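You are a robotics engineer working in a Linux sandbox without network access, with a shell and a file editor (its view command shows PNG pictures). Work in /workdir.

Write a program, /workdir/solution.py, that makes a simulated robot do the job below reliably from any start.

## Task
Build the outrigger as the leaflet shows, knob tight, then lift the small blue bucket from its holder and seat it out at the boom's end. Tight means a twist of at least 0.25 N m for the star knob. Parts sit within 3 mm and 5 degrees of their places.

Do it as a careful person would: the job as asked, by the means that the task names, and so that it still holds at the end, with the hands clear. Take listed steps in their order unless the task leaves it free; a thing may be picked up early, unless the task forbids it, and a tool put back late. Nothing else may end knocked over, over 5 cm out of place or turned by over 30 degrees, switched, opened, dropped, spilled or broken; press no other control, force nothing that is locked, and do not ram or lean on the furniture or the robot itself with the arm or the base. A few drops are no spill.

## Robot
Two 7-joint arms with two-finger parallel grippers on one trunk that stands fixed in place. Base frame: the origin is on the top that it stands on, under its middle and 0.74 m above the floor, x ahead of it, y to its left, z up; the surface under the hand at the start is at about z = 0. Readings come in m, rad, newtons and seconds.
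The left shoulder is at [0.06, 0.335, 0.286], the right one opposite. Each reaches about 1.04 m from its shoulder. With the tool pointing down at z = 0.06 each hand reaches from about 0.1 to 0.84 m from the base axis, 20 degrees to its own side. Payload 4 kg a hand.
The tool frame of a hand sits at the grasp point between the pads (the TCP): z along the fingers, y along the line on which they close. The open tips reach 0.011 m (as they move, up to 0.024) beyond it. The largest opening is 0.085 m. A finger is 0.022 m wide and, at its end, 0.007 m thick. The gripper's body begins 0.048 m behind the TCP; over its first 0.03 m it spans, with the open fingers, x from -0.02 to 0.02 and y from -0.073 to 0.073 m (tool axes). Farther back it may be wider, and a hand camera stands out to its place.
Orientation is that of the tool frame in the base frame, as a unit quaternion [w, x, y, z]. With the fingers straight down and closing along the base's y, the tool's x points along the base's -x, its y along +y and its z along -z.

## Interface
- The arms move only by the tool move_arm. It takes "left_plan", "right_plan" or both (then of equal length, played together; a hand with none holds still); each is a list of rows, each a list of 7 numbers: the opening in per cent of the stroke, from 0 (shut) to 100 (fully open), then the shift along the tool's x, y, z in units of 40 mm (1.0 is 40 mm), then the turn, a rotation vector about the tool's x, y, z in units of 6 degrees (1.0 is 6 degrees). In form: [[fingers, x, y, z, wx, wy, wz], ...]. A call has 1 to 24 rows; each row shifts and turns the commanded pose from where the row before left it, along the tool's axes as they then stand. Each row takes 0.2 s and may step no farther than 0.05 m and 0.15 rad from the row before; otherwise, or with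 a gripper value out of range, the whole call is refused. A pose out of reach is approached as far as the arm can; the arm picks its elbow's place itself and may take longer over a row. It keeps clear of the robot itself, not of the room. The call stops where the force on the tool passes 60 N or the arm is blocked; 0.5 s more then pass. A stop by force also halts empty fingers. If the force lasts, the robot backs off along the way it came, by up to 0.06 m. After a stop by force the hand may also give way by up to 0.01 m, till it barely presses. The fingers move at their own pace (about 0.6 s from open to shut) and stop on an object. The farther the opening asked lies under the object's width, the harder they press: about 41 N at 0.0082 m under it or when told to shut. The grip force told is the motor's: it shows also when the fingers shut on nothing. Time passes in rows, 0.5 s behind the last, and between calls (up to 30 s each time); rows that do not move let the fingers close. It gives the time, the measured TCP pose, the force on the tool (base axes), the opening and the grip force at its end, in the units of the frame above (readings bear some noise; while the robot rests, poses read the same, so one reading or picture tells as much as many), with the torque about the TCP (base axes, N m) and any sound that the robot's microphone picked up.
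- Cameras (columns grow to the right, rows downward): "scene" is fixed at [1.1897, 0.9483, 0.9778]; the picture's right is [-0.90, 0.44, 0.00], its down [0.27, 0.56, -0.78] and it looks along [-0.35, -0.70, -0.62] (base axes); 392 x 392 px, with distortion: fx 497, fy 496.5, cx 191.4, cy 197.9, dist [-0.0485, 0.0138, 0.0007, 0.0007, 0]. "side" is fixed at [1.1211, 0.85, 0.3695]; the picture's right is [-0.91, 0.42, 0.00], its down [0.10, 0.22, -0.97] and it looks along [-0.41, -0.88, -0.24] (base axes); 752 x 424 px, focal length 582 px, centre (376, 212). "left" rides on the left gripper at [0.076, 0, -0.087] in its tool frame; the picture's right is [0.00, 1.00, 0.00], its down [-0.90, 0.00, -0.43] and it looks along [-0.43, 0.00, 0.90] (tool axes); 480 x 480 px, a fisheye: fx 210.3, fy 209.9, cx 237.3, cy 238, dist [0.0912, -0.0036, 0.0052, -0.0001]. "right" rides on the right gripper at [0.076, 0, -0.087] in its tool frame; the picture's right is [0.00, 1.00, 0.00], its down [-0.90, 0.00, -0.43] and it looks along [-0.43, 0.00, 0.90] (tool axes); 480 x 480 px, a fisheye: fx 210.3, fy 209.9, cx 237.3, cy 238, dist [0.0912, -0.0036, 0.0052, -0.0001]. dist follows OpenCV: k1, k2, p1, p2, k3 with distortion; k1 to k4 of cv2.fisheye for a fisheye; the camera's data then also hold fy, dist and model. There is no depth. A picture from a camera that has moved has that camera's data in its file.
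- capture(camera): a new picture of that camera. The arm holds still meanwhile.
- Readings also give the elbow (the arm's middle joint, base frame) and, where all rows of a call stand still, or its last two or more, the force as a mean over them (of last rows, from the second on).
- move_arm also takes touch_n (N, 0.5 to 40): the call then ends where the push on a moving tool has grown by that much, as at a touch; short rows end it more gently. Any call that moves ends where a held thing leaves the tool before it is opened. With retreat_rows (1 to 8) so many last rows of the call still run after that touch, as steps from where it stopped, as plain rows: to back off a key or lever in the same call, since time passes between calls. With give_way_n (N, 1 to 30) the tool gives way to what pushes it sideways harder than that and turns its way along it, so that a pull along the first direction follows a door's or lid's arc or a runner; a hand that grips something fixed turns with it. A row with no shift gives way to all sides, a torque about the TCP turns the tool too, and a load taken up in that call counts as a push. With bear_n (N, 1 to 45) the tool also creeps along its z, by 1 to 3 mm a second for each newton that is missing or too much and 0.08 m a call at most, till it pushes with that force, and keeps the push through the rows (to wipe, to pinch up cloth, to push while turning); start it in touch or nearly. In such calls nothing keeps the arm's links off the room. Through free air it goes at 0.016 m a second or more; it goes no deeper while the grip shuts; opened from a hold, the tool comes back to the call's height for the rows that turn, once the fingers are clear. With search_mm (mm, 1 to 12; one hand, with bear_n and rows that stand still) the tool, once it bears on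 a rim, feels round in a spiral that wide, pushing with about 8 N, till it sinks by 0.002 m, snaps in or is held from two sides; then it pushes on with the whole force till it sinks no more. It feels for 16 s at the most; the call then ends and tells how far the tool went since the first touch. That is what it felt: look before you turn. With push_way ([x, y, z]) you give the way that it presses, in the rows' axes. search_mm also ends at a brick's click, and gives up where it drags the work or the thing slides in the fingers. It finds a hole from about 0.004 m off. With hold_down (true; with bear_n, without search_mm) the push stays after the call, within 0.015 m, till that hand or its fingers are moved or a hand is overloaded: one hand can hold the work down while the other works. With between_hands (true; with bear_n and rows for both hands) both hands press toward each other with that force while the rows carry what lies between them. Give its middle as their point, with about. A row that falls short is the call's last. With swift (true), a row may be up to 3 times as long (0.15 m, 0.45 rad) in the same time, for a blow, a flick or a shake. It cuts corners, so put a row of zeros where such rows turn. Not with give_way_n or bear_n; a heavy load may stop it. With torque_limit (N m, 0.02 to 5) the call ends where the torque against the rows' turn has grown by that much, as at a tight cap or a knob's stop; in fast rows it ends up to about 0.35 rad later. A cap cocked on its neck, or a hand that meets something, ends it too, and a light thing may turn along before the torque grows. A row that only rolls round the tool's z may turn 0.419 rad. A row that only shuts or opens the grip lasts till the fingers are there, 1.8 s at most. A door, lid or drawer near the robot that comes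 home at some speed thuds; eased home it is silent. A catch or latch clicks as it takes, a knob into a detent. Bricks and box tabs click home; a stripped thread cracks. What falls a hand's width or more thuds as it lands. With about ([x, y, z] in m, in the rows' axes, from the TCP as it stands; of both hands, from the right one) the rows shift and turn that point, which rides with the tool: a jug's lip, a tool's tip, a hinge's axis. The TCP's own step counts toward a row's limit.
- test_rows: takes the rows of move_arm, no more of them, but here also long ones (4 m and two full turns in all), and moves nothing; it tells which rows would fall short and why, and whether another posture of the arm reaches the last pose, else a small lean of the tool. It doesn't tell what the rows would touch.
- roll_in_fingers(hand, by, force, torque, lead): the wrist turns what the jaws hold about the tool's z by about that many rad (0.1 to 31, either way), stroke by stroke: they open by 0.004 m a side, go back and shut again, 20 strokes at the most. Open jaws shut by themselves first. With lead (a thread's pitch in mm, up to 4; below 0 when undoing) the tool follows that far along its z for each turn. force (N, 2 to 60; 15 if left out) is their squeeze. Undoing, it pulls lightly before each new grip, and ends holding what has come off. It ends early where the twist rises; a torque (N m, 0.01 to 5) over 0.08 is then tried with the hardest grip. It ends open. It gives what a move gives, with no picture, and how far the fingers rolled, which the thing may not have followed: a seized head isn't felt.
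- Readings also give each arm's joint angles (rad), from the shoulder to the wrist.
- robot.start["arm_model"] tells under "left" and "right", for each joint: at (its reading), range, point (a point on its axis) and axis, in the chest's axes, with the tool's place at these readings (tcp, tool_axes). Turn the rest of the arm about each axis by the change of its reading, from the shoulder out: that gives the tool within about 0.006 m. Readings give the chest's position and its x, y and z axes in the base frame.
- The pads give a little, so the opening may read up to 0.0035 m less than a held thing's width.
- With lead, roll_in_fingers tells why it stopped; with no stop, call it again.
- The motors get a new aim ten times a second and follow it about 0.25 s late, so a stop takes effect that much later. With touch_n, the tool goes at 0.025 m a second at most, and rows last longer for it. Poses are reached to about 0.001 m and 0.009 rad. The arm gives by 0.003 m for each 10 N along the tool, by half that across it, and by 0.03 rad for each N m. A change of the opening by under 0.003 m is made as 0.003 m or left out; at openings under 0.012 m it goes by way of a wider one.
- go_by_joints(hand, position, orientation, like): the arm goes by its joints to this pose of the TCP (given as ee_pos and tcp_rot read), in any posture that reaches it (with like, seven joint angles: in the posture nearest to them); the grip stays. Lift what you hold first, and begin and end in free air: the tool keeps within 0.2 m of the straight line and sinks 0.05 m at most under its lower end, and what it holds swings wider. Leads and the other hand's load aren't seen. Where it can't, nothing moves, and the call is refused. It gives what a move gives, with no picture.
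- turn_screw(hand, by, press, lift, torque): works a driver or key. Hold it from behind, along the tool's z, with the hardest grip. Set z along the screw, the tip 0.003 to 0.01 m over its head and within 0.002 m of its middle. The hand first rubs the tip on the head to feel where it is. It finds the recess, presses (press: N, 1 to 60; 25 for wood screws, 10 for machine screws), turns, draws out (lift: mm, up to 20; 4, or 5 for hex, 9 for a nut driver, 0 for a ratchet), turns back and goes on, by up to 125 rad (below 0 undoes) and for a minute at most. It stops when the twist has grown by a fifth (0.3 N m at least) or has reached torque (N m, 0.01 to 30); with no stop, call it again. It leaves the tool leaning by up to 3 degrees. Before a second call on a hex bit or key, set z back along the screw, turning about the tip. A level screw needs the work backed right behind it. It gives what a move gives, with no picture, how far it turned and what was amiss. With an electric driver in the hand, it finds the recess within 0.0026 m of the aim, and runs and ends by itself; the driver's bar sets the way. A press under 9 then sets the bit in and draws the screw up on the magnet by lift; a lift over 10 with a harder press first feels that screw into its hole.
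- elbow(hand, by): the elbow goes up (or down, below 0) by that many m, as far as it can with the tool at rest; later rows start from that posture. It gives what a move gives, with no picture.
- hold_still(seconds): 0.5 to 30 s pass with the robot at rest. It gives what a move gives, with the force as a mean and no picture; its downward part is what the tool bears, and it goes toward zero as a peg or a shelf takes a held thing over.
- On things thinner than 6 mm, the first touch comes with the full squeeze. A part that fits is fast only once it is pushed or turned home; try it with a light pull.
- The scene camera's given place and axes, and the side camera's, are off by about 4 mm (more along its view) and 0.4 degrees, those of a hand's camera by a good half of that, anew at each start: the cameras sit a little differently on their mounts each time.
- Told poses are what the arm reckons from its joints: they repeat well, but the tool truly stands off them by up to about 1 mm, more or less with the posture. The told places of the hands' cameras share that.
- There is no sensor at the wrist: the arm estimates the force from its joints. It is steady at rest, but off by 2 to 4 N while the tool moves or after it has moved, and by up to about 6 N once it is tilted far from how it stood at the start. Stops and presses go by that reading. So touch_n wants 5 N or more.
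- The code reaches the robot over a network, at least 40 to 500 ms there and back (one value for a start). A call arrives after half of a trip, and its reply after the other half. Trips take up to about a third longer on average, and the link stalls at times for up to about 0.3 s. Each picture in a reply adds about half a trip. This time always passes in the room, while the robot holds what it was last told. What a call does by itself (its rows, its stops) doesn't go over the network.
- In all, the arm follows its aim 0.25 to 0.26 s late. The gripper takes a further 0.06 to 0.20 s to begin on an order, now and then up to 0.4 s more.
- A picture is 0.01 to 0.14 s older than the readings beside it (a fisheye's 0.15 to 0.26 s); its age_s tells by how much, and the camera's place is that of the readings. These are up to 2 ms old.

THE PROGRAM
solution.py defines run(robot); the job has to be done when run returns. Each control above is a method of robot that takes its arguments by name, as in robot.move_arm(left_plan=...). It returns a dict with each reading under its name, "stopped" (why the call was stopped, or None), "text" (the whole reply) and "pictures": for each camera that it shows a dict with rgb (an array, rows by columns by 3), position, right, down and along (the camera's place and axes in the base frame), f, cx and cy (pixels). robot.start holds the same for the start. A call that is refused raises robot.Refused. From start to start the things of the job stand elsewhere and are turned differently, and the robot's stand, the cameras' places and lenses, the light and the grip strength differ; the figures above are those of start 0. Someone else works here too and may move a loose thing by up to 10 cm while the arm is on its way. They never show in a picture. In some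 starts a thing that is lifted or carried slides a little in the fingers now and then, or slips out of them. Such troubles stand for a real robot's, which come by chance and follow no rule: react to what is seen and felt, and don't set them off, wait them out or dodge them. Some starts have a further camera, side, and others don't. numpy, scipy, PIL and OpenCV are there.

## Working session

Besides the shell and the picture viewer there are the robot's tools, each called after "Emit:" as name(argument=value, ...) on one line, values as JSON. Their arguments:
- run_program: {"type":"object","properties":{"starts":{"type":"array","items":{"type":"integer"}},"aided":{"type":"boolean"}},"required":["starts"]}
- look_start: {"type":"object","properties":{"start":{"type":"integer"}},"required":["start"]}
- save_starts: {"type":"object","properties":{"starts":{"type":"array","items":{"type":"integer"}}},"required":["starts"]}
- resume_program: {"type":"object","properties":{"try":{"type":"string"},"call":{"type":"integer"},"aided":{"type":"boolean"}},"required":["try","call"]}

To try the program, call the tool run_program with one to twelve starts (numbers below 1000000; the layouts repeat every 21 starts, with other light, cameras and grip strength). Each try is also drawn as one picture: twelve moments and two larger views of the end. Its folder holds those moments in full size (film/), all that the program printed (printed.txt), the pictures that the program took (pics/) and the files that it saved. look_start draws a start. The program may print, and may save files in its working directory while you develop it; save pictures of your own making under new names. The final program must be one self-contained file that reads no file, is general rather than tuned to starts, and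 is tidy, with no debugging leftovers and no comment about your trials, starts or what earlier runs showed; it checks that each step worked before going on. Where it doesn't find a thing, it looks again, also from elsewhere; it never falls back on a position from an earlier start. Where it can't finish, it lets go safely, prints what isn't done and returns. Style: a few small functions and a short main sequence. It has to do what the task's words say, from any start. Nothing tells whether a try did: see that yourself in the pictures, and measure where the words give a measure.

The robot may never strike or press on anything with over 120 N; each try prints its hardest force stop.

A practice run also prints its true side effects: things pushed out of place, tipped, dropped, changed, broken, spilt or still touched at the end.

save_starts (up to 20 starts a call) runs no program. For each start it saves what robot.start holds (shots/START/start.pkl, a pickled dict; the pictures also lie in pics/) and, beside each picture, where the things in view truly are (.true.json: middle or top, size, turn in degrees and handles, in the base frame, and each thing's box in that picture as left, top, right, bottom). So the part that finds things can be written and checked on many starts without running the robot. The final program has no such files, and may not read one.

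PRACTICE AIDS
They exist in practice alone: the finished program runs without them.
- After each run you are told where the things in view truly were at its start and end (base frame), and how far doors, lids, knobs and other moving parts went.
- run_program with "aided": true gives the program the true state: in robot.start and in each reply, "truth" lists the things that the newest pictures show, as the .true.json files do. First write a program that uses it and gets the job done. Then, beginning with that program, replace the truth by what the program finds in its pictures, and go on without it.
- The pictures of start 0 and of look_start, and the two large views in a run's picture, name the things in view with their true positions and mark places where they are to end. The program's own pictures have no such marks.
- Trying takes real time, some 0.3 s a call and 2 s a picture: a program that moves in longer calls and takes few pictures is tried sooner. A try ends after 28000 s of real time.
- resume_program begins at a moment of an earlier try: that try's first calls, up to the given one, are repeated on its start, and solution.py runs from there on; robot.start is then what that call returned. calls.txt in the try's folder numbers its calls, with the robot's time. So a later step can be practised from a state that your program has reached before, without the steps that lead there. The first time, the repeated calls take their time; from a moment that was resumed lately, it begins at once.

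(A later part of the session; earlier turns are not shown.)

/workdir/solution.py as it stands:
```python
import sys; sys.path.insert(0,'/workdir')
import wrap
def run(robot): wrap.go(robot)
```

```bash
cd /workdir && cat src/f_*.py src/g_*.py
```

```text
# ---------------------------------------------------------------- keeping clear

HEIGHTS = (0, 0.08, 0.11, 0.14, 0.17, 0.21, 0.26, 0.29, 0.32, 0.36, 0.41, 0.46)
# A detour: the share of the sweep at which it turns, and the wrist's distance from the shoulder there.
DETOURS = list(itertools.product((0.5, 0.25, 0.75, 0, 1), (None, 0.55, 0.48, 0.62, 0.69, 0.41, 0.33)))
# Ways to travel, the best first: room at the ends, least height, berth round the bucket, pace, detours.
Care = collections.namedtuple("Care", "room floor berth pace detours")
CARES = [Care(0.02, 0.1, 0.11, 1.0, DETOURS[:1]), Care(0.012, 0.1, 0.11, 0.6, DETOURS),
         Care(0.003, 0.045, 0.095, 0.4, DETOURS), Care(0.003, 0.045, 0.0, 0.4, DETOURS)]
# Where an idle hand may wait: the wrist's distance from the shoulder and the tool's height.
RESTS = [(0.36, 0.34), (0.42, 0.46), (0.55, 0.38)]


class Obstacles:
    def __init__(self, things):
        self.solids = np.vstack([thing.shape.solids for thing in things])
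        self.frames = inv(np.array([thing.pose for thing in things for _ in thing.shape.solids]))

    def distances(self, points):
        return gaps(np.swapaxes(apply(self.frames, points), 0, 1), self.solids).min(1)

    def clearance(self, arm, pose, points):
        """The least gap round the arm at this pose, and round points that ride with its tool."""
        balls = arm.bulk(pose)
        return min((self.distances(balls[:, :3]) - balls[:, 3]).min(), self.distances(apply(pose, points)).min())


@functools.cache
def finger_points(width):
    return np.vstack(gripper_pieces(width))


def arm_as_thing(arm):
    balls = np.vstack([arm.bulk(arm.tool), [*arm.tool[:3, 3] - 0.04 * arm.tool[:3, 2], 0.07]])
    return Thing("arm", np.eye(4), Shape([post(x, y, r, z - r, z + r) for x, y, z, r in balls]))


def route(arm, target, obstacles, lowest=0.0, mouth=None):
    """The lowest way up, across and down to a pose that keeps the arm and its load clear of things.

    The load goes round the bucket's mouth if it can: what fell in there could not be fetched out."""
    points = finger_points(max(arm.width, arm.opening * STROKE / 100))
    load = apply(arm.held, arm.load.shape.skin) if arm.load else np.zeros((0, 3))
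    points, ends, start, goal = np.vstack([points, load]), (arm.aim, target), arm.posture_now(), arm.posture(target)
    spare = [max(obstacles.clearance(arm, end, points) - 0.003, -1e-6) for end in ends]

    def passes(pose, care):
        need = min(0.02, *[care.room + length((pose - end)[:2, 3]) / 10 for end in ends])
        return (arm.reaches(pose) and apply(pose, points)[:, 2].min() > care.floor
                and (mouth is None or (length(apply(pose, load)[:, :2] - mouth) > care.berth).all())
                and obstacles.clearance(arm, pose, points) > need)

    for care, height in itertools.product(CARES, HEIGHTS):
        first, last = (arm.posture(arm.above(end, max(0, max(height, lowest) - end[2, 3]))) for end in ends)
        first[3] = start[3]
        if all(obstacles.clearance(arm, pose, points) > min(room, care.room)
               for leg, room in zip(([start, first], [last, goal]), spare) for pose in stepped(leg, arm.pose)):
            for share, radius in care.detours:
                via = first + share * (last - first)
                via[1] = radius or via[1]
                if all(passes(pose, care) for pose in stepped([first, via, last], arm.pose)[1:]):
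                    return stepped([start, first, via, last, goal], arm.pose, min(care.pace, 0.7 if arm.load else 1.0))
    raise Trouble(f"there is no clear way for the {arm.side} arm")


def separation(a, b):
    return (length(a[:, None, :3] - b[:, :3]) - a[:, 3:] - b[:, 3]).min()


def make_way(arm, swept, obstacles):
    """Takes an idle arm out of the space that the other one is about to sweep; tells whether it could."""
    if separation(arm.bulk(arm.tool), swept) > 0.1 and arm.tool[2, 3] > 0.28:
        return True
    bearings = np.sign(arm.shoulder[1]) * np.arange(-75, 136, 15)
    rests = [arm.pose((bearing, radius, z, 0, 0, 0)) for bearing in bearings for radius, z in RESTS]
    rests = [rest for rest in rests if min(separation(arm.bulk(rest), swept), obstacles.clearance(arm, rest, finger_points(STROKE))) > 0.03]
    for rest in sorted(rests, key=lambda pose: apart(pose, arm.tool) / 20 - min(separation(arm.bulk(pose), swept), 0.2))[:10]:
        with contextlib.suppress(Trouble):
            arm.play(route(arm, rest, obstacles, 0.32))
            return not arm.stopped
    return False


# ---------------------------------------------------------------- choosing a grasp

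WIDTHS = {"riser": 0.036, "boom": 0.034, "knob": 0.04, "cross": 0.024, "sleeve": 0.0158, "bucket": 0.0087}
SYMMETRY = {"riser": 2, "boom": 1, "knob": 72, "cross": 4, "sleeve": 36, "bucket": 1}
# How far the line of closing may slope on a flat part (degrees): as a rule, and at need.
ROLLS = {"riser": (9, 17), "boom": (9, 9), "cross": (0, 8), "knob": (0, 4)}
# Where the finger tips go on each part (the camera is on the side of x), and how little that is liked.
HOLDS = {"riser": [(frame(x, 0, 0.007), 15 * abs(x)) for x in (0, -0.025, 0.025, -0.05, 0.05)],
         "boom": [(frame(x, 0, 0.0015, yaw), 50 * abs(x - 0.003) + (yaw == 0) / 2)
                  for x in (0.003, -0.007, 0.013, -0.017, 0.023) for yaw in (180, 0)],
         "knob": [(frame(z=0.004), 0)],
         "cross": [(frame(0.045, 0, 0.003, yaw), (yaw == 0) * 1.5) for yaw in (180, 0)],
         "sleeve": [(frame(z=0.038), 0)],
         "bucket": [(frame(yaw=turn) @ frame(0, 0.072, 0.107, roll=-8.5) @ frame(yaw=yaw), abs(turn) / 150)
                    for turn in (-60, -40, -20, 0, 20, 40, 60, 160, 180, -160) for yaw in (0, 180)]}
# Where a fallen part can be pinched (the jaws close along y), how wide it is there, and how little that is liked.
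PINCHES = {"riser": [(frame(x, 0, 0.016, roll=roll), span, 20 * abs(x))
                     for x in (0, -0.025, 0.025, -0.05, 0.05) for roll, span in ((0, 0.036), (90, 0.032))],
           "boom": [(frame(x, 0, 0.006, roll=roll), span, 20 * abs(x))
                    for x in (0.003, -0.007, 0.013, -0.017, 0.023, -0.032, 0.038) for roll, span in ((0, 0.034), (90, 0.012))],
           "knob": [(turn @ frame(z=0.01), 0.04, 0) for turn in turns(24)[:12]],
           "cross": [(turn @ frame(0.045, 0, 0.007, roll=roll), span, 0) for turn in turns(4) for roll, span in ((0, 0.024), (90, 0.014))],
           "sleeve": [(turn @ frame(z=0.043), 0.0158, 0) for turn in turns(24)[:12]] + [(frame(z=0.029, roll=90), 0.058, 3)],
           "bucket": [(turn @ frame(0, 0.073, 0.118, roll=-8.5), 0.0087, 0) for turn in turns(24)]}
# Where the hands may meet to pass a part.
MEETINGS = np.array([frame(x, y, z, yaw) for x in (0.3, 0.42, 0.54) for y in (-0.3, -0.15, 0, 0.15, 0.3) for z in (0.18, 0.28, 0.38)
                     for yaw in range(-150, -29, 20)])
# The way of an opened hand from a part: how far it has drawn back, and how far it has then risen.
WAY_BACK = [(0.008, 0), (0.03, 0), (0.05, 0), (0.05, 0.04)]
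Grasp = collections.namedtuple("Grasp", "pose cost span wide")
Plan = collections.namedtuple("Plan", "cost arm thing grasp pick place held then", defaults=[None])


def grasp_at(hold, span, lean=0, roll=0, cost=0.0, margin=0.018):
    """The grasp whose lowest finger tip is level with a hold, the tool leaning away from its camera."""
    pose = frame(roll=roll) @ frame(pitch=-lean) @ DOWN @ frame(z=-0.015)
    return Grasp(hold @ raised(pose, -apply(pose, finger_points(span))[:, 2].min()), cost, span, span + margin + 0.016 * (span < 0.01))


def pinches(thing, leans, fine):
    """The ways to take a fallen part by a pair of its sides, with the hand clear of the rest of it."""
    least = min(abs((thing.pose @ place)[2, 1]) for place, _, _ in PINCHES[thing.name])
    rolls = (0, -12, 12) if fine and thing.name in ("riser", "boom") else (0,)
    depths = (0.009, 0.0045, -0.003) if thing.name == "riser" else (0.009, 0.0045)
    for (place, span, cost), side, lean, roll, depth in itertools.product(PINCHES[thing.name], turns(2), leans, rolls, depths):
        x, y, z = (thing.pose @ place)[2, :3]
        if abs(y) < least + 0.3:
            hold = place @ frame(pitch=np.degrees(np.arctan2(x, z))) @ side @ frame(z=-depth)
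            grasp = grasp_at(hold, span, lean, roll, cost + 60 * (0.009 - depth) + abs(roll) / 6, 0.012 if fine and not roll else 0.018)
            free = abs(grasp.pose[:3, 2] @ place[:3, 0]) < 0.8 or thing.name in ("knob", "sleeve")
            if free and (grasp.pose[2, 2] < 0 or thing.name != "bucket"):
                yield grasp


def grasps(thing, fine):
    """The ways to hold a part, in coarse or fine steps, with the tool's pose in the part's frame."""
    span, leans = WIDTHS[thing.name], range(-25, 66, 5) if fine else (0, 10, 20, 30, 40, 50, -15)
    if thing.tumbled:
        return list(pinches(thing, leans, fine))
    if thing.lies():
        across = [grasp_at(inv(LYING) @ frame(x, 0, 0.0012, 180), span, lean, roll, 40 * (0.014 - x) + abs(roll) / 12)
                  for x in (0.014, 0, -0.014) for lean in (leans if fine else (0, 15, 35, 45, 55)) for roll in (0, -12, 12)]
        return across + [grasp_at(inv(LYING) @ frame(0, y, 0.0012, 90), 0.058, lean, cost=2)
                         for y in (0, -0.006, 0.006) for lean in leans if fine]
    most = ROLLS.get(thing.name, (0, 0))[fine]
    return [grasp_at(hold, span, lean, roll, cost + abs(roll) / 2.5 + abs(lean) / 40)
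            for hold, cost in HOLDS[thing.name] for lean in leans for roll in {0, *range(-most, most + 1, 2)}]


def lift_for(thing):
    """How far a part has to go straight up to be free of what it stands on."""
    return 0.06 if thing.pose[2, 3] > 0.009 else 0.02


def strains(arm, poses, rise):
    return np.maximum(arm.strain(poses), arm.strain(raised(poses, rise)))


def best_pose(arm, poses, costs, grasp, obstacles, limit=np.inf):
    """(Cost, pose) for the cheapest of the poses where the opened hand has room to come and go, if one is under the limit."""
    best, points = (limit, None), finger_points(grasp.wide)
    for k in np.argsort(costs):
        if costs[k] >= best[0]:
            break
        if (apply(poses[k], points)[:, 2].min() > 0.001 and (arm.bulk(poses[k]) @ (0, 0, 1, -1)).min() > 0
                and obstacles.clearance(arm, poses[k], points) > 0.0005):
            room = min(obstacles.clearance(arm, raised(backed(poses[k], back), rise), points) for back, rise in WAY_BACK)
            if room > 0.003:
                best = min(best, (costs[k] + 120 * max(0.016 - room, 0), poses[k]), key=lambda option: option[0])
    return best


def plan_move(arms, thing, seats, entry, obstacles, fine=False):
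    """The arm and the grasp that best take a part to one of its (pose, cost) seats, or None."""
    aspects = inv(LYING) @ turns(2) @ LYING if thing.lies() else turns(1 if thing.tumbled else SYMMETRY[thing.name])
    ways, lift, (seats_at, dislikes) = grasps(thing, fine), lift_for(thing), map(np.array, zip(*seats))
    picks, best, least = thing.pose @ aspects @ np.reshape([grasp.pose for grasp in ways], (-1, 1, 4, 4)), None, np.inf
    options = [(costs + grasp.cost, arm, grasp, poses) for arm in arms for costs, grasp, poses in zip(strains(arm, picks, lift), ways, picks)]
    for costs, arm, grasp, poses in sorted(options, key=lambda option: option[0].min()):
        if costs.min() >= least - 0.4:
            break
        extras = dislikes + strains(arm, seats_at @ grasp.pose, entry)
        cost, pick = best_pose(arm, poses, costs + extras.min(), grasp, obstacles, least)
        if pick is not None:
            cost, place = best_pose(arm, seats_at @ grasp.pose, cost + extras - extras.min(), grasp, obstacles, least)
        if cost < least:
            best, least = Plan(cost, arm, thing, grasp, pick, place, inv(grasp.pose) if thing.lies() else inv(pick) @ thing.pose), cost
    return best if best or fine else plan_move(arms, thing, seats, entry, obstacles, True)


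# ---------------------------------------------------------------- turning a part over

def hands_apart(give, take):
    """Whether two hands can have hold of one part at once, and each open and draw back."""
    pieces = [np.vstack(pair) for pair in zip(gripper_pieces(give.grasp.span), gripper_pieces(give.grasp.wide))]
    solids = np.array([[*(piece.max(0) + piece.min(0)) / 2, *np.ptp(piece, axis=0) / 2, 0] for piece in pieces])
    points = np.vstack([finger_points(take.grasp.span), finger_points(take.grasp.wide)])
    return all(gaps(apply(frame(z=a) @ give.held @ inv(take.held) @ frame(z=-b), points)[:, None], solids).min() > 0.004
               for a, b in ((0, 0), (0.012, 0), (0, 0.012)))


def meeting(give, take, obstacles):
    """The best pose in the air for a part between two hands that lean alike, or None."""
    left, right = (inv(plan.held)[:3] for plan in sorted((give, take), key=lambda plan: plan.arm.side))
    across, up, axes = unit(left[:, 2] - right[:, 2]), -unit(left[:, 2] + right[:, 2]), np.eye(4)
    axes[:3] = np.c_[across, np.cross(up, across), up, (left + right)[:, 3] / 2]

    def tools(pose):
        return [(plan.arm, pose @ inv(plan.held) @ frame(z=-back)) for plan in (give, take) for back in (0, 0.11)]

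    costs = sum(arm.strain(tool) for arm, tool in tools(MEETINGS @ inv(axes))) + 4 * apart(MEETINGS, take.place)
    for pose in MEETINGS[costs.argsort()[:np.sum(costs < 15)]] @ inv(axes):
        skin = apply(pose, give.thing.shape.skin)
        if (skin[:, 2].min() > 0.11 and obstacles.distances(skin).min() > 0.04
                and all(obstacles.clearance(arm, tool, finger_points(STROKE)) > 0.03 for arm, tool in tools(pose))):
            return pose
    return None


def plan_handover(arms, thing, seats, obstacles):
    """A plan for one hand to hold a fallen part up, and then for the other to stand it on a seat; or None."""
    def feasible(part, places, rise):
        poses, dislikes = map(np.array, zip(*places))
        for arm, grasp in itertools.product(arms, grasps(part, False)):
            if part.tumbled or abs(grasp.pose[2, 1]) < 0.01:
                cost, pose = best_pose(arm, poses @ grasp.pose, dislikes + strains(arm, poses @ grasp.pose, rise), grasp, obstacles)
                if cost < np.inf:
                    yield Plan(cost + grasp.cost / 2, arm, part, grasp, pose, pose, inv(grasp.pose))

    gives = list(feasible(thing, [(thing.pose, 0)], lift_for(thing)))
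    takes = [take._replace(held=take.held @ turn) for take in feasible(Thing(thing.name, np.eye(4)), seats, 0.01)
             for turn in turns(min(SYMMETRY[thing.name], 12))]
    pairs = [(give.cost + take.cost + 5 * (1 - give.held[2, :3] @ take.held[2, :3]), give, take) for give in gives for take in takes
             if give.arm is not take.arm and -0.6 < give.held[2, :3] @ take.held[2, :3] < 0.5]
    ordered = (pair for pair in sorted(pairs, key=lambda pair: pair[0]) if hands_apart(*pair[1:]))
    for _, give, take in itertools.islice(ordered, 60):
        pose = meeting(give, take, obstacles)
        if pose is not None:
            return give._replace(place=pose @ inv(give.held), then=take._replace(pick=pose @ inv(take.held)))
    return None
# ---------------------------------------------------------------- the bench

# Places to look down from, in the plate's frame: a first round, then one from elsewhere and lower.
STATIONS = [[(-0.22, -0.08, 0.32), (0.04, -0.1, 0.32), (0.28, -0.06, 0.32), (0.48, 0.0, 0.32), (0.15, 0.14, 0.32)],
            [(-0.25, 0.15, 0.32), (-0.1, -0.2, 0.2), (0.16, -0.2, 0.2), (0.45, -0.2, 0.2), (0.4, 0.2, 0.32), (0.2, 0.05, 0.24)]]
# Out of bounds, in the plate's frame: the wall behind it, what lies beyond the table's edge, and all that is far off.
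LIMITS = Shape([block(-0.67, 0, 0.3, 3, 0, 1.2), block(0, -1.27, 3, 2, -0.1, 0), block(0, 1.5, 3, 2, -0.1, 0)])
TABLE = polygon([(-0.45, -0.27), (0.7, -0.27), (0.7, 0.5), (-0.45, 0.5)], 0, 0.02)
COUNTS = {"leaflet": 1, "bucket": 1, "strip": 1, "cross": 1, "knob": 1, "boom": 1, "riser": 1, "sleeve": 4}


class Bench:
    """Both arms, and what is known of the things on the table."""

    def __init__(self, robot):
        self.robot, self.things, self.earlier, self.views = robot, [], [], []
        self.arms = [Arm(robot, side) for side in ("left", "right")]
        columns = [post(*arm.shoulder[:2], 0.055, 0, 0.35) for arm in self.arms]
        self.fixtures = [Thing("trunk", np.eye(4), Shape(columns + [post(0, 0, 0.06, 0, 0.14), post(0, 0, 0.025, 0, 1.0)]))]

    def named(self, name, seated=None):
        return [thing for thing in self.things if thing.name == name and seated in (None, thing.seated)]

    def other(self, arm):
        return self.arms[arm is self.arms[0]]

    def obstacles(self, *but, more=()):
        return Obstacles([thing for thing in self.fixtures + self.things if thing not in but] + list(more))

    def cross_to(self, arm, target, lowest=0.0):
        """Takes an arm to a pose, clear of the things; the other arm makes way or is gone round."""
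        idle, mouth = self.other(arm), next((thing.pose[:2, 3] for thing in self.named("bucket") if thing is not arm.load), None)
        path = route(arm, target, self.obstacles(arm.load), lowest, mouth)
        load = apply(arm.held, arm.load.shape.skin[::4]) if arm.load else np.zeros((0, 3))
        swept = np.vstack([np.vstack([arm.bulk(pose), np.insert(apply(pose, load), 3, 0, axis=1)]) for pose in path])
        if idle.load or not make_way(idle, swept, self.obstacles(more=[arm_as_thing(arm)])):
            path = route(arm, target, self.obstacles(arm.load, more=[arm_as_thing(idle)]), lowest, mouth)
        arm.play(path)
        if arm.stopped:
            raise Trouble(arm.stopped.split(";")[0].split(": ")[-1])

    def way_out(self, arm):
        """The level shift that best takes a load out from under the work, so that it can rise; as a rule none."""
        points = apply(raised(arm.tool, 0.006), np.vstack([finger_points(arm.width)[::3], apply(arm.held, surface(arm.load.shape)[0])]))
        things, work = self.obstacles(arm.load), Obstacles([thing for thing in self.things if thing.seated])

        def rubbing(shift):
            level = np.mean([np.sum(things.distances(points + share * shift) < 0.003) for share in np.linspace(0.1, 1, 10)])
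            upward = sum(np.sum(work.distances(points + shift + z * UP) < 0.005) for z in np.arange(0, 0.12, 0.01))
            return (1 + level) * length(shift) + upward / 100

        shifts = np.vstack([0 * UP] + [circle(0, 0, radius, 0, 12) for radius in (0.015, 0.03, 0.05, 0.08, 0.12)])
        return min(shifts, key=rubbing) if rubbing(0 * UP) else 0 * UP

    def travel(self, arm, target, lowest=0.0):
        """Takes an arm to a pose in the posture that the plans count on: facing forward, the elbow high."""
        if arm.mirrored() and not arm.load:
            with contextlib.suppress(Trouble, self.robot.Refused):
                self.cross_to(arm, arm.above(arm.aim, 0.42 - arm.aim[2, 3]))
                arm.face_forward()
        self.cross_to(arm, target, lowest)
        arm.raise_elbow()

    def look_over(self, point):
        """A picture, if one can be had, with a hand's camera over a point and its tool at that height."""
        obstacles, options = self.obstacles(), []
        for arm, twist, turn, z in itertools.product(self.arms, (0, -60, 60), (0, -15, 15), {point[2], max(point[2], 0.32)}):
            out = point[:2] - arm.shoulder[:2]
            pose = arm.above(arm.pose((heading(out) + turn, max(length(out) - 0.07, 0.33), z, twist, 0, 0)), 0)
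            cost = length((pose @ arm.mount)[:2, 3] - point[:2]) + 0.02 * arm.strain(pose) + (z - point[2]) / 2
            if cost < np.inf and obstacles.clearance(arm, pose, finger_points(STROKE)) > 0.03:
                options.append((cost, arm, pose))
        for _, arm, pose in sorted(options, key=lambda option: option[0])[:6]:
            with contextlib.suppress(Trouble):
                self.travel(arm, pose, pose[2, 3])
                return [arm.look().behind(arm_as_thing(self.other(arm)).hulls())]
        return []

    def look_past(self, arm, part):
        """What a hand's camera sees of a part, past others of its kind and past the work that overhangs it."""
        hulls = [hull for thing in self.things if thing is not part for hull in thing.hulls()
                 if thing.name == part.name or thing.seated and hull[:, 2].min() > part.middle()[2]]
        return arm.look().behind(hulls)

    def look_at(self, thing):
        return self.look_over(np.array([*thing.middle()[:2], np.vstack(thing.hulls())[:, 2].max() + 0.165]))

    def find_plate(self):
        """Finds the fixed plate, which sets the place of the work and its limits."""
        pictures, hands = self.robot.start["pictures"], [arm.side for arm in self.arms]
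        views = [arm.look(pictures[arm.side]) for arm in self.arms] + [View(pictures[key]) for key in pictures if key not in hands]
        for x, y in ((0.45, 0), (0.4, -0.3), (0.4, 0.3), (0.3, -0.5), (0.3, 0.5), (0, 0)):
            share, self.plate = plate_in(views)
            if share > 0.75:
                self.things, self.plate.seated = [self.plate], True
                return self.fixtures.append(Thing("limits", self.plate.pose, LIMITS))
            views += self.look_over(np.array([x, y, 0.32])) if x else []
        raise Trouble("the plate was not found")

    def survey(self):
        """Looks over the table and finds anew all that is loose; looks again from elsewhere for what is missing."""
        self.views, self.earlier = [], list(self.things)
        for stations in STATIONS:
            for station in stations:
                self.views += self.look_over(apply(self.plate.pose, np.array(station)))
            self.sort_out(self.views)
            if all(len(self.named(name)) == count for name, count in COUNTS.items() if name != "strip"):
                return

    def sort_out(self, views):
        """Finds the loose things in pictures, the large ones first, so that what they hide is left out."""
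        self.things = [thing for thing in self.things if thing.seated or thing.name == "holder"]
        built = [hull for thing in self.things if thing.name in WIDTHS for hull in thing.hulls()]
        views = [view.behind(built) for view in views]
        if not built:
            self.plate.refit(views)
        for name, count in COUNTS.items():
            if len(self.named(name)) < count:
                self.find(views, name, count)
            for lost in self.earlier:
                if lost.name == name and name in WIDTHS and len(self.named(name)) < count and not self.stayed(lost, self.things):
                    self.things += self.inspect(lost, self.views)
            if name != "strip":
                views = [view.behind([hull for thing in self.named(name, False) for hull in thing.hulls()]) for view in views]

    @staticmethod
    def stayed(thing, others):
        return any(other.name == thing.name and not other.tumbled and apart(other.pose, thing.pose) < 0.006 for other in others)

    def find(self, views, name, count):
        """Adds the things of one kind that pictures show. A doubtful one has to pass a closer look.

        A part that has moved may have turned over, which does not show from above."""
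        for score, thing in candidates(views, name, apply(self.plate.pose, np.array([0.12, 0, 0])), 0.62, self.things + self.fixtures):
            if score < 0.16 or len(self.named(name)) == count:
                return
            if taken(thing.middle(), self.things + self.fixtures):
                continue
            if name in WIDTHS and name != "sleeve" and len(self.earlier) > 1 and not self.stayed(thing, self.earlier):
                self.things += self.inspect(thing, self.views)
            elif name in ("leaflet", "bucket") or score > 0.5 and not thing.lies() or thing.refit(self.look_at(thing)) > 0.6:
                self.things.append(thing)
                if name == "bucket":
                    turn_to_handle(views + self.look_at(thing), thing)
                if name == "bucket" and thing.pose[2, 3] > 0.007:
                    self.things = [other for other in self.things if other.name != "holder"] + [Thing("holder", raised(thing.pose, -0.014))]

    def bare(self, views, name):
        """Pictures of the table top alone, less the leaflet and the known things that share a colour with a part."""
        known = self.things + [thing for thing in self.earlier if not self.named(thing.name) and thing.name != name]
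        alike = [other for other in LOOKS if other == "leaflet" or set(LOOKS[other][0].split()) & set(LOOKS[name][0].split())]
        hulls = [hull for thing in known if thing.name in alike for hull in thing.hulls()]
        return [view.within(apply(self.plate.pose, TABLE)).behind(hulls) for view in views]

    def inspect(self, thing, views=()):
        """Looks from three sides where a part is guessed to be, or where pictures show it near there; gives it, if so, as a list."""
        if views:
            views = sorted(views, key=lambda view: length(view.pose[:3, 3] - thing.middle()))[:3]
            share, thing = fallen(views, self.bare(views, thing.name), thing)
            if share < 0.4:
                return []
        x, y, z = thing.middle()
        height = max(0.13 + thing.shape.radius / 2, z + 0.12) + 0.1 * (thing.name == "bucket")
        close = [view for turn in turns(3) for view in self.look_over(apply(frame(x, y, height) @ turn, np.array([0.11, 0, 0])))]
        share, thing = fallen(close, self.bare(close, thing.name), thing) if len(close) > 1 else (0, thing)
        if share > 0.55 and thing.name == "bucket":
            turn_to_handle(close, thing)
        return [thing] if share > 0.55 and not taken(thing.middle(), self.named(thing.name)) else []

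    def free_spots(self, thing, goal, reserved):
        """(Pose, cost) seats on bare table amid the known things, clear of them and of reserved room; the roomy and near first."""
        outline = cv2.convexHull(np.float32([other.pose[:2, 3] for other in self.things] + [arm.shoulder[:2] for arm in self.arms]))
        obstacles, spots = self.obstacles(thing, more=reserved), []
        foot = np.unique((thing.shape.skin * (100, 100, 0)).round(), axis=0) / 100
        for cell in grid(goal[:3, 3], 0.6)[::7, ::7].reshape(-1, 3):
            if cv2.pointPolygonTest(outline, tuple(cell[:2]), True) > 0.01 and obstacles.distances(cell[None]) > 0.02:
                poses, way = frame(*cell) @ turns(12), length(cell - goal[:3, 3]) + length(cell - thing.middle()) / 2
                rooms = obstacles.distances(apply(poses, foot).reshape(-1, 3)).reshape(12, -1).min(1)
                bare = evidence(self.views, apply(poses, foot), "table").min(1) > 0
                spots += [(pose, 3 * way + 50 * max(0.04 - room, 0)) for pose, room in zip(poses[bare], rooms[bare]) if room > 0.012]
        spots.sort(key=lambda spot: spot[1])
        return [(pose, cost - spots[0][1]) for pose, cost in spots[:150]]
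```

```bash
cd /workdir && cat src/h_*.py; cat wrap.py; cat build.py
```

```text
# ---------------------------------------------------------------- handling parts

# Each part in the leaflet's order: what it goes on, its seat there, and how far above that it enters.
Step = collections.namedtuple("Step", "name base seat entry")
STEPS = [Step("riser", "plate", frame(z=0.012), 0.067), Step("boom", "plate", frame(0.07, 0, 0.044), 0.035),
         Step("knob", "plate", frame(-0.045, 0, 0.0633), 0.016), Step("cross", "boom", frame(0.135, 0, 0.012), 0.013),
         *[Step("sleeve", "cross", frame(*pin), 0.034) for pin in PINS], Step("bucket", "cross", frame(z=0.014), 0.058)]
# How a part may have slid in the fingers, the least first, each with the share of its outline that is good enough.
SLIDES = [([frame()], 0.7)] + [([frame(x, 0, z, pitch=pitch) for x in (-0.006, 0, 0.006) for z in (0, 0.006, 0.012)
                                 for pitch in range(-most, most + 1, 5)], 0.5) for most in (10, 35)]


def still_held(arm):
    return abs(arm.width + 0.001 - arm.span) < 0.004


def measure_hold(bench, arm):
    """Sees how the load lies in the fingers; gives the picture with the load masked.

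    One picture tells little about depth, so a slide to the side has to fit clearly better than a sag."""
    if not still_held(arm):
        raise Trouble(f"the {arm.load.name} is not in the fingers")
    view, small = bench.look_past(arm, arm.load), arm.load.name in ("sleeve", "knob")
    spread = (0.002, 0.0002, 0.003, 0.003, 0.02, 0.003) if small else (0.002, 0.0005, 0.002, 0.03, 0.04, 0.01)
    pads = arm.tool @ frame(pitch=np.degrees(np.arctan2(-arm.tool[2, 0], -arm.tool[2, 2])))
    local, spins = inv(pads) @ arm.tool @ arm.held, turns(36)[:6] if arm.load.name == "knob" else turns(1)
    outline = max((Moved(arm.load.shape, local @ spin) for spin in spins), key=lambda outline: fit([view], outline, pads, spread)[1])
    sagged, share = fit([view], outline, pads, (0.0001, *spread[1:]))
    for slides, enough in SLIDES:
        slid, other_share = best_fit([view], outline, [pads @ slide for slide in slides], spread)
        if max(share, other_share) > enough:
            arm.load.pose = (slid if other_share > share + 0.07 else sagged) @ local
            arm.held = inv(arm.tool) @ arm.load.pose
            return view.behind(arm.load.hulls())
    raise Trouble(f"the {arm.load.name} lies askew in the fingers")


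def hover(bench, arm, grasp, pose):
    """Brings a hand over a pose, opened for a grasp there."""
    arm.span = grasp.span
    arm.opening = arm.wide = 100 * grasp.wide / STROKE
    bench.travel(arm, arm.above(backed(pose, 0.05), 0))


def reach_down(arm, pose):
    """Lowers the open fingers round a part."""
    arm.slide(backed(pose, 0.025))
    arm.slide(pose, touch_n=10)
    if apart(arm.tool, pose) > 0.003:
        raise Trouble("the fingers met something on their way down")


def pick_up(bench, plan):
    """Looks at a part from close by, grips it and lifts it."""
    arm, thing = plan.arm, plan.thing
    hover(bench, arm, plan.grasp, plan.pick)
    before = thing.pose
    if thing.refit([bench.look_past(arm, thing)]) < 0.45 or apart(before, thing.pose) > 0.012:
        raise Trouble(f"the {thing.name} is not where it was")
    reach_down(arm, thing.pose @ inv(before) @ plan.pick)
    arm.grip(0)
    arm.load, arm.held, arm.origin = thing, plan.held, arm.tool
    if not still_held(arm):
        raise Trouble(f"the fingers missed the {thing.name}")
    lift, shift = lift_for(thing), bench.way_out(arm)
    if shift.any():
        arm.slide(raised(arm.aim, 0.006))
        arm.slide(frame(*shift) @ arm.aim, touch_n=10)
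    arm.slide(raised(arm.aim, lift))


def hand_over(bench, give, take):
    """Holds a part up and has the other hand take it."""
    giver, taker = give.arm, take.arm
    bench.travel(giver, give.place)
    if not still_held(giver):
        raise Trouble(f"the {give.thing.name} is not in the fingers")
    hover(bench, taker, take.grasp, backed(take.pick @ frame(z=-0.11), -0.05))
    taker.slide(take.pick @ frame(z=-0.03))
    taker.slide(take.pick, touch_n=8)
    if apart(taker.tool, take.pick) < 0.004:
        taker.grip(0)
    leaver = giver if still_held(taker) else taker
    if leaver is giver:
        taker.load, taker.held, taker.origin = give.thing, inv(taker.tool) @ giver.tool @ giver.held, take.place
    leaver.load = None
    leaver.grip(leaver.wide)
    leaver.slide(leaver.aim @ frame(z=-0.11))
    if leaver is taker:
        raise Trouble(f"the {taker.side} hand could not take the {give.thing.name}")


def height_over(arm, seat):
    return (arm.tool @ arm.held)[2, 3] - seat[2, 3]


def lower_onto(arm, seat, entry, home):
    """Lowers the load to within home of its seat, feeling round for the hole at need; tells whether it can be let go."""
    arm.slide(raised(seat, entry + 0.006) @ inv(arm.held), touch_n=12)
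    for searches in range(3, -1, -1):
        if height_over(arm, seat) > 0.001:
            arm.slide(raised(arm.aim, -height_over(arm, seat) - 0.001), touch_n=8)
        if height_over(arm, seat) < home or not still_held(arm):
            return True
        if searches:
            arm.play([arm.aim], bear_n=8, search_mm=4, push_way=(-arm.tool[2, :3]).tolist())
    return False


def let_go(arm):
    """Opens the fingers and draws them up and clear."""
    arm.load = None
    arm.grip(arm.wide)
    arm.slide(backed(arm.aim, 0.025))
    arm.slide(arm.above(arm.aim, 0.03))


def settle(bench, boom):
    """Presses the boom down between its studs, on which it may have wedged, and sideways against both to square it."""
    middle = Thing("boom", boom.pose @ frame(-0.07, 0, 0.0045))
    plan = plan_move(bench.arms, middle, [(middle.pose, 0)], 0.02, bench.obstacles(boom))
    if plan:
        hover(bench, plan.arm, plan.grasp, plan.pick)
        reach_down(plan.arm, plan.pick)
        plan.arm.grip(0)
        plan.arm.slide(raised(plan.arm.aim, -0.0045), touch_n=10)
        plan.arm.slide(frame(*0.002 * boom.pose[:3, 1]) @ plan.arm.aim)
        let_go(plan.arm)
    return plan and plan.arm


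def sits_on(views, thing, seat):
    """Whether pictures show a part on its seat; the part's pose is set to what they show."""
    thing.pose = seat
    return thing.refit(views, guesses=GUESSES["knob"] if thing.name == "knob" else turns(1)) > 0.6 and apart(thing.pose, seat) < 0.004


def put_down(bench, plan, entry, base=None):
    """Takes the load to the planned place, which goes with its base or is on the table, and lets it go there.

    A sleeve that is on its pin slides home by itself; to press or pull on it would lever the cross off."""
    arm, thing, planned = plan.arm, plan.arm.load, plan.place @ plan.held
    home = 0.02 if not base else entry - 0.008 if thing.name == "sleeve" else 0.003
    bench.travel(arm, arm.above(planned @ inv(arm.held), entry + 0.025))
    for _ in range(3):
        view, seat, seen = measure_hold(bench, arm), planned, copy.copy(base)
        if base and seen.refit([view], (0.001, 0.001, *FLAT[2:5], 0.005)) > 0.45:
            seat = seen.pose @ inv(base.pose) @ planned
        if lower_onto(arm, seat, entry, home):
            let_go(arm)
            thing.pose = seat
            return
        arm.slide(raised(arm.aim, entry + 0.02 - height_over(arm, seat)))
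    raise Trouble(f"the {thing.name} did not go onto its seat")


def carry(bench, plan, entry, base=None):
    """Takes a part to the planned place and sees it resting there."""
    thing, last = plan.thing, plan.then or plan
    plan.arm.shunned += [plan.pick, plan.place]
    pick_up(bench, plan)
    measure_hold(bench, plan.arm)
    if plan.then:
        hand_over(bench, plan, plan.then)
    put_down(bench, last, entry, base)
    nearest = base and thing.name == "boom" and settle(bench, thing) or last.arm
    if thing.tumbled:
        bench.things.remove(thing)
        bench.things += bench.inspect(thing)
    elif not sits_on([nearest.look()], thing, thing.pose):
        raise Trouble(f"the {thing.name} is not on its seat")
    plan.arm.shunned.clear()


def set_aside(bench, thing, goal, crowded=()):
    """Puts a part on a free spot of the table, near a goal and far from crowded parts, and upright if that can be done."""
    reserved = footprints(bench, itertools.takewhile(lambda step: step.name != thing.name, STEPS))
    reserved += [Thing(part.name, part.pose, Shape(part.shape.solids + (0, 0, 0, 0, 0, 0.07, 0.07))) for part in crowded]
    spots, obstacles = bench.free_spots(thing, goal, reserved), bench.obstacles(thing)
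    if not spots:
        return False
    plan = plan_move(bench.arms, thing, spots, 0.01, obstacles)
    if not plan and thing.tumbled:
        plan = plan_handover(bench.arms, thing, spots, obstacles)
    if not plan and thing.pose[2, 2] < 0.7:
        plan = plan_move(bench.arms, thing, [(spot @ thing.attitude(), cost) for spot, cost in spots], 0.01, obstacles)
    if plan:
        carry(bench, plan, 0.01)
    return bool(plan)


def rake_in(bench, bar):
    """Draws a bar that lies across the arms' reach nearer, with two open finger tips behind it; tells whether it could."""
    arm, across = min(bench.arms, key=lambda arm: length(arm.shoulder - bar.middle())), unit(np.cross(UP, bar.pose[:3, 0]))
    inward, others = across * np.sign(across @ (arm.shoulder - bar.middle())), bench.obstacles(bar)
    pulls = list(itertools.takewhile(lambda pull: others.distances(apply(bar.pose, surface(bar.shape)[0]) + pull * inward).min() > 0.01,
                                     (0.02, 0.03, 0.04, 0.05, 0.06)))
    behind = frame(*bar.middle()[:2], 0.002, heading(-inward))
    rakes = [grasp_at(behind @ frame(0.03 + lean / 2400, y), STROKE, lean, margin=0) for y in (0, -0.025, 0.025) for lean in (15, 25, 35)]
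    poses = np.array([rake.pose for rake in rakes])
    _, pose = best_pose(arm, poses, strains(arm, poses, 0.02), rakes[0], bench.obstacles())
    if pose is None or not pulls:
        return False
    hover(bench, arm, rakes[0], pose)
    reach_down(arm, pose)
    arm.slide(frame(*(pulls[-1] + 0.005) * inward) @ pose, touch_n=12)
    arm.slide(raised(frame(*-0.004 * inward) @ arm.aim, 0.05))
    bench.survey()
    return True


# ---------------------------------------------------------------- the job

def seat_of(bench, step):
    """Where a part belongs, by its base as that was seen or as it is to stand."""
    bases = bench.named(step.base, seated=True)
    return (bases[0].pose if bases else seat_of(bench, next(other for other in STEPS if other.name == step.base))) @ step.seat


def footprints(bench, steps):
    """The parts of these steps on their seats, drawn out down to the table."""
    def drawn_out(step):
        solids = SHAPES[step.name].solids + (0, 0, -0.1, 0, 0, 0.1, 0)
        return Thing(step.name, seat_of(bench, step), Shape(solids))
    return [drawn_out(step) for step in steps]


def plan_step(bench, step):
    """The best plan to bring one of the loose parts of a step to its seat, or None."""
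    seat, count = seat_of(bench, step), SYMMETRY[step.name]
    seats = [(seat @ turn, 0) for turn in turns(count)]
    if step.name == "bucket":
        seat[:3, :3] = bench.plate.pose[:3, :3]
        seats = [(seat @ turn, 3 * (k > 0)) for k, turn in enumerate(turns(8))]
    plans = [plan_move(bench.arms, thing, seats, step.entry, bench.obstacles(thing))
             for thing in bench.named(step.name, False) if not thing.tumbled]
    return min(filter(None, plans), key=lambda plan: plan.cost, default=None)


def near(things, others, gap):
    """Those of the things that come within a gap of the others."""
    return [thing for thing in things if Obstacles(others).distances(np.vstack(thing.hulls())).min() < gap]


def fit_part(bench, step):
    """Clears a part's seat, then brings the part there, by way of the table if no one grasp will do well."""
    regrasp = step.name != "bucket"
    for _ in range(8):
        parts, seat = bench.named(step.name, seated=False), seat_of(bench, step)
        if not parts:
            raise Trouble(f"no {step.name} was found")
        loose = [thing for name in WIDTHS if name not in (step.name, "bucket") for thing in bench.named(name, seated=False)]
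        if any(set_aside(bench, thing, thing.pose) for thing in near(loose, footprints(bench, [step]), 0.02)):
            continue
        plan = plan_step(bench, step)
        if plan and plan.cost > 3.5 and regrasp and set_aside(bench, plan.thing, seat):
            regrasp = False
        elif plan:
            carry(bench, plan, step.entry, bench.named(step.base)[0])
            plan.thing.seated = True
            return plan.thing
        elif not (any(set_aside(bench, part, seat) for part in parts) or step.name in ("riser", "boom") and rake_in(bench, parts[0])
                  or any(set_aside(bench, thing, thing.pose, parts) for thing in near(loose, parts, 0.08))):
            break
    raise Trouble(f"there is no way to bring the {step.name} to its seat")


def twist_up(arm, by, torque):
    """Rolls the knob on in the fingers; tells whether its twist rose to the torque."""
    arm.read(arm.robot.roll_in_fingers(hand=arm.side, by=by, force=15, torque=torque, lead=1.25))
    return "rose to the torque" in arm.stopped and arm.width > 0.03


def tighten(bench, knob):
    """Turns the knob down its stud till it bears, then gives it a last, harder turn."""
    grasp = grasp_at(frame(z=0.003), WIDTHS["knob"])
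    poses = [knob.pose @ turn @ grasp.pose for turn in turns(24)]
    for arm, pose in sorted(itertools.product(bench.arms, poses), key=lambda option: option[0].strain(option[1]))[:3]:
        with contextlib.suppress(Trouble):
            hover(bench, arm, grasp, pose)
            reach_down(arm, pose)
            tight = any(twist_up(arm, by, 0.3) and (twist_up(arm, 1, 0.5) or twist_up(arm, 1, 0.35)) for by in (15, 15, 15, 8))
            arm.slide(raised(arm.aim, 0.06))
            if tight:
                knob.pose = raised(knob.pose, -0.0073)
                return
        free_hands(bench)
    raise Trouble("the knob did not come tight")


def free_hands(bench):
    """Sets a part that is still held back where it came from, and raises the open hands."""
    for arm in bench.arms:
        if arm.load and still_held(arm):
            with contextlib.suppress(Trouble):
                bench.travel(arm, arm.above(arm.origin, 0.06))
                arm.slide(raised(arm.origin, 0.02), touch_n=8)
            with contextlib.suppress(Trouble):
                arm.slide(raised(arm.aim, -apply(arm.tool @ arm.held, arm.load.shape.skin)[:, 2].min() - 0.005), touch_n=8)
        with contextlib.suppress(Trouble):
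            if arm.opening == 0:
                let_go(arm)
            if arm.tool[2, 3] < 0.2:
                arm.slide(arm.above(arm.aim, 0.2 - arm.tool[2, 3]))


def do_step(bench, step):
    """Fits a part; after a mishap it frees the hands, looks at the seat and over the table, and tries again."""
    for attempts in range(9, -1, -1):
        try:
            return fit_part(bench, step)
        except (Trouble, bench.robot.Refused) as trouble:
            if not attempts:
                raise
            print(f"Looking again: {trouble}.")
        free_hands(bench)
        part = Thing(step.name, seat_of(bench, step))
        part.seated = sits_on(bench.look_at(part), part, part.pose)
        bench.things += [part] * int(part.seated)
        bench.survey()
        if part.seated:
            return part


def run(robot):
    bench, to_do = Bench(robot), list(STEPS)
    try:
        bench.find_plate()
        bench.survey()
        while to_do:
            part = do_step(bench, to_do[0])
            if part.name == "knob":
                tighten(bench, part)
            to_do.pop(0)
        print("The outrigger is built, the knob is tight and the bucket is seated.")
    except (Trouble, robot.Refused) as trouble:
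        print(f"Stopped: {trouble}. Not done: {', '.join(step.name for step in to_do)}.")
    free_hands(bench)
# development wrapper: logs calls and fits
import dev, os, time, pickle, traceback, numpy as np
from dev import *
N=[0]; B=[None]; T0=time.time()
def log(*a):
    with open('log.txt','a') as f: print(*a,file=f)
def rel(T):
    b=B[0]
    return P(inv(b.plate.pose)@T).round(1) if b is not None and hasattr(b,'plate') else P(T).round(1)
class Spy:
    def __init__(s,r): s.r=r; s.start=r.start; s.Refused=r.Refused; s.last=r.start; s.all={}
    def __getattr__(s,k):
        f=getattr(s.r,k)
        def g(**kw):
            N[0]+=1; rep=f(**kw); s.last=rep if 't' in rep else s.last
            side=kw.get('hand') or kw.get('camera') or ('left' if 'left_plan' in kw else 'right')
            short={a:(len(v) if a.endswith('plan') else np.round(v,2).tolist() if isinstance(v,(list,float)) else v) for a,v in kw.items()}
            if side in('left','right') and side+'_ee_pos' in rep and k!='capture':
                log(f"  #{N[0]} t{rep['t']:.0f} {k} {short} p{np.array(rep[side+'_ee_pos'])*1000} F{np.array(rep[side+'_force'])} w{rep[side+'_gripper_width']*1000:.1f}"+(f" q{np.array(rep[side+'_joint angles']).round(1)}" if k in('go_by_joints','elbow') or rep['stopped'] and 'touch_n' not in kw and 'bear_n' not in kw else ''),(rep['stopped'] or '').replace('the force on the tool changed by as much as was asked','TOUCH').split('; the commanded')[0],[l for l in rep['text'].split('\n') if not l.startswith(('left_','right_','chest','t:','stopped','left joints','right joints'))] or '')
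            if 'truth' in rep and rep['truth']:
                s.truth=rep['truth']
                for name in {t['name'] for t in s.truth}:
                    ts=[t for t in s.truth if t['name']==name]
                    if name!='guide sleeve' or len(ts)==4:
                        for j,t in enumerate(ts): s.all[name,j]=t
            return rep
        return g
def trace(owner,name,fmt):
    f=getattr(owner,name)
    def g(*a,**k):
        t=time.time()
        try: r=f(*a,**k)
        except Trouble as e:
            log(f'{name} TROUBLE {e}'); raise
        try: s=fmt(r,*a,**k)
        except Exception as e: s='fmt '+repr(e)
        if s: log(name,s,f'[{time.time()-t:.1f}s]')
        return r
    setattr(owner,name,g)
_init=Bench.__init__
def init(s,r): B[0]=s; _init(s,r)
Bench.__init__=init
K=[0]; QUIET=[False]; SPY=[None]
TN={'riser':('riser block',.016),'boom':('boom',.0125),'cross':('carrier cross',.024),'bucket':('small bucket',.068),'sleeve':('guide sleeve',.029),'knob':('star knob',.009)}
def terr(thing,axes=None):
    tr=getattr(SPY[0],'truth',None)
    if not tr or thing.name not in TN: return ''
    n,h=TN[thing.name]; c=apply(thing.pose,np.array([0,0,h])); ts=[np.array(t['centre']) for t in tr if t['name']==n]
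    if not ts: return ''
    e=c-min(ts,key=lambda t:length(t-c))
    return f' ERR {((e if axes is None else e@axes[:3,:3])*1000).round(1)}'

_refit=Thing.refit
def refit(s,views,*a,**k):
    before=s.pose; share=_refit(s,views,*a,**k)
    if len(views)==1:
        K[0]+=1; log(f'refit[{K[0]}] {s.name} share {share:.2f} moved {mm(difference(before,s.pose)).round(1)} at {rel(s.pose)}'+terr(s,B[0].plate.pose if hasattr(B[0],'plate') else None))
        cv2.imwrite(f'fit{K[0]:02d}_{s.name}.jpg',draw(views[0],[(s.shape,s.pose)],2))
        pickle.dump((views[0].picture,views[0].pose,views[0].clear>0,s.name,before,s.pose),open(f'fit{K[0]:02d}.pkl','wb'))
    return share
Thing.refit=refit
_mh=dev.measure_hold
def mh(bench,arm):
    before=arm.held; v=_mh(bench,arm); K[0]+=1
    log(f'hold[{K[0]}] {arm.load.name} moved {mm(difference(before,arm.held)).round(1)} w {arm.width*1000:.1f}'+terr(arm.load,B[0].plate.pose))
    cv2.imwrite(f'fit{K[0]:02d}_hold_{arm.load.name}.jpg',draw(v,[(arm.load.shape,arm.load.pose)],2))
    pickle.dump((v.picture,v.pose,arm.tool,arm.width,arm.load.name,before,arm.held),open(f'hold{K[0]:02d}.pkl','wb'))
    return v
dev.measure_hold=mh
trace(Bench,'find_plate',lambda r,b:str(P(b.plate.pose)))
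trace(Bench,'survey',lambda r,b,*a:f'{len(b.views)} views; plate {P(b.plate.pose)}; '+'; '.join(f'{t.name}{"*"*int(t.seated)} {rel(t.pose)[[0,1,2,5]].round().astype(int).tolist()}{"L"*int(t.lies())}{"T"*int(t.tumbled)}' for t in b.things))
_so=Bench.sort_out; SN=[0]
def so(b,views):
    SN[0]+=1; pickle.dump((b.plate.pose,[(t.name,t.pose,t.seated) for t in b.things],[(v.picture,v.pose,v.clear>0) for v in views]),open(f'survey{SN[0]:02d}.pkl','wb'))
    return _so(b,views)
Bench.sort_out=so
def planfmt(p,*a,**k):
    return 'none' if not p else f'{p.thing.name} {p.arm.side} cost {p.cost:.1f} pick {p.arm.posture(p.pick)} place {p.arm.posture(p.place)}'
trace(dev,'plan_step',planfmt)
trace(dev,'set_aside',lambda r,b,t,*a:f'{t.name} {r}')
trace(dev,'fit_part',lambda r,b,s:f'=== {s.name} DONE {rel(r.pose)}')
trace(dev,'settle',lambda r,*a:f'{r and r.side}')
trace(dev,'tighten',lambda r,*a:'=== DONE')
_fallen=dev.fallen
def desc(t): T=t.pose; return f"{rel(frame(*t.middle()))[:3].round()} tilt {np.degrees(np.arccos(T[2,2].clip(-1,1))):.0f} slopes {np.degrees(np.arcsin(T[2,:2].clip(-1,1))).round()} {'T' if t.tumbled else 'up'}"
def fallen(views,bare,guess):
    name,centre,known=guess.name,guess.pose,B[0].things+[t for t in B[0].earlier if not B[0].named(t.name) and t.name!=guess.name]
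    share,t=_fallen(views,bare,guess); K[0]+=1
    tr=[x for x in getattr(SPY[0],'all',{}).values() if x['name']==TN[name][0]]; tr=sorted(tr,key=lambda x:length(x['centre']-t.middle()))[:1]
    log(f'fallen[{K[0]}] {name} {len(views)} views share {share:.2f} {desc(t)}'+(f" TRUE tilt {tr[0].get('tilt',0)} err {((apply(t.pose,np.array([0,0,TN[name][1]]))-tr[0]['centre'])*1000).round()}" if tr else ''))
    cv2.imwrite(f'fit{K[0]:02d}_fallen_{name}.jpg',np.hstack([draw(v,[(t.shape,t.pose)],1) for v in views]))
    pickle.dump(([(v.picture,v.pose,v.clear>0) for v in views],name,centre,[(k.name,k.pose) for k in known],t.pose,tr),open(f'fallen{K[0]:02d}.pkl','wb'))
    return share,t
dev.fallen=fallen
trace(dev,'hand_over',lambda r,b,g,t:f'=== {g.thing.name} {g.arm.posture(g.place)} {t.arm.posture(t.pick)}')
trace(dev,'plan_handover',lambda p,*a:planfmt(p) if not p else planfmt(p)+' THEN '+planfmt(p.then))
def go(robot,fn=None):
    spy=SPY[0]=Spy(robot)
    try: (fn or dev.run)(spy)
    except Exception: log(traceback.format_exc()); print(traceback.format_exc()[-600:])
    log(f'END calls {N[0]} t {spy.last["t"]:.0f} wall {time.time()-T0:.0f}')
trace(dev,'rake_in',lambda r,b,t:f'{t.name} {r}')
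_wo=Bench.way_out
def wo(b,arm):
    r=_wo(b,arm)
    if r.any(): log('WAYOUT',arm.load.name,(r*1000).round())
    return r
Bench.way_out=wo
import glob
parts=[open(f).read().strip('\n') for f in sorted(glob.glob('/workdir/src/[a-z]_*.py'))]
open('/workdir/solution.py','w').write('\n\n\n'.join(parts)+'\n')
```

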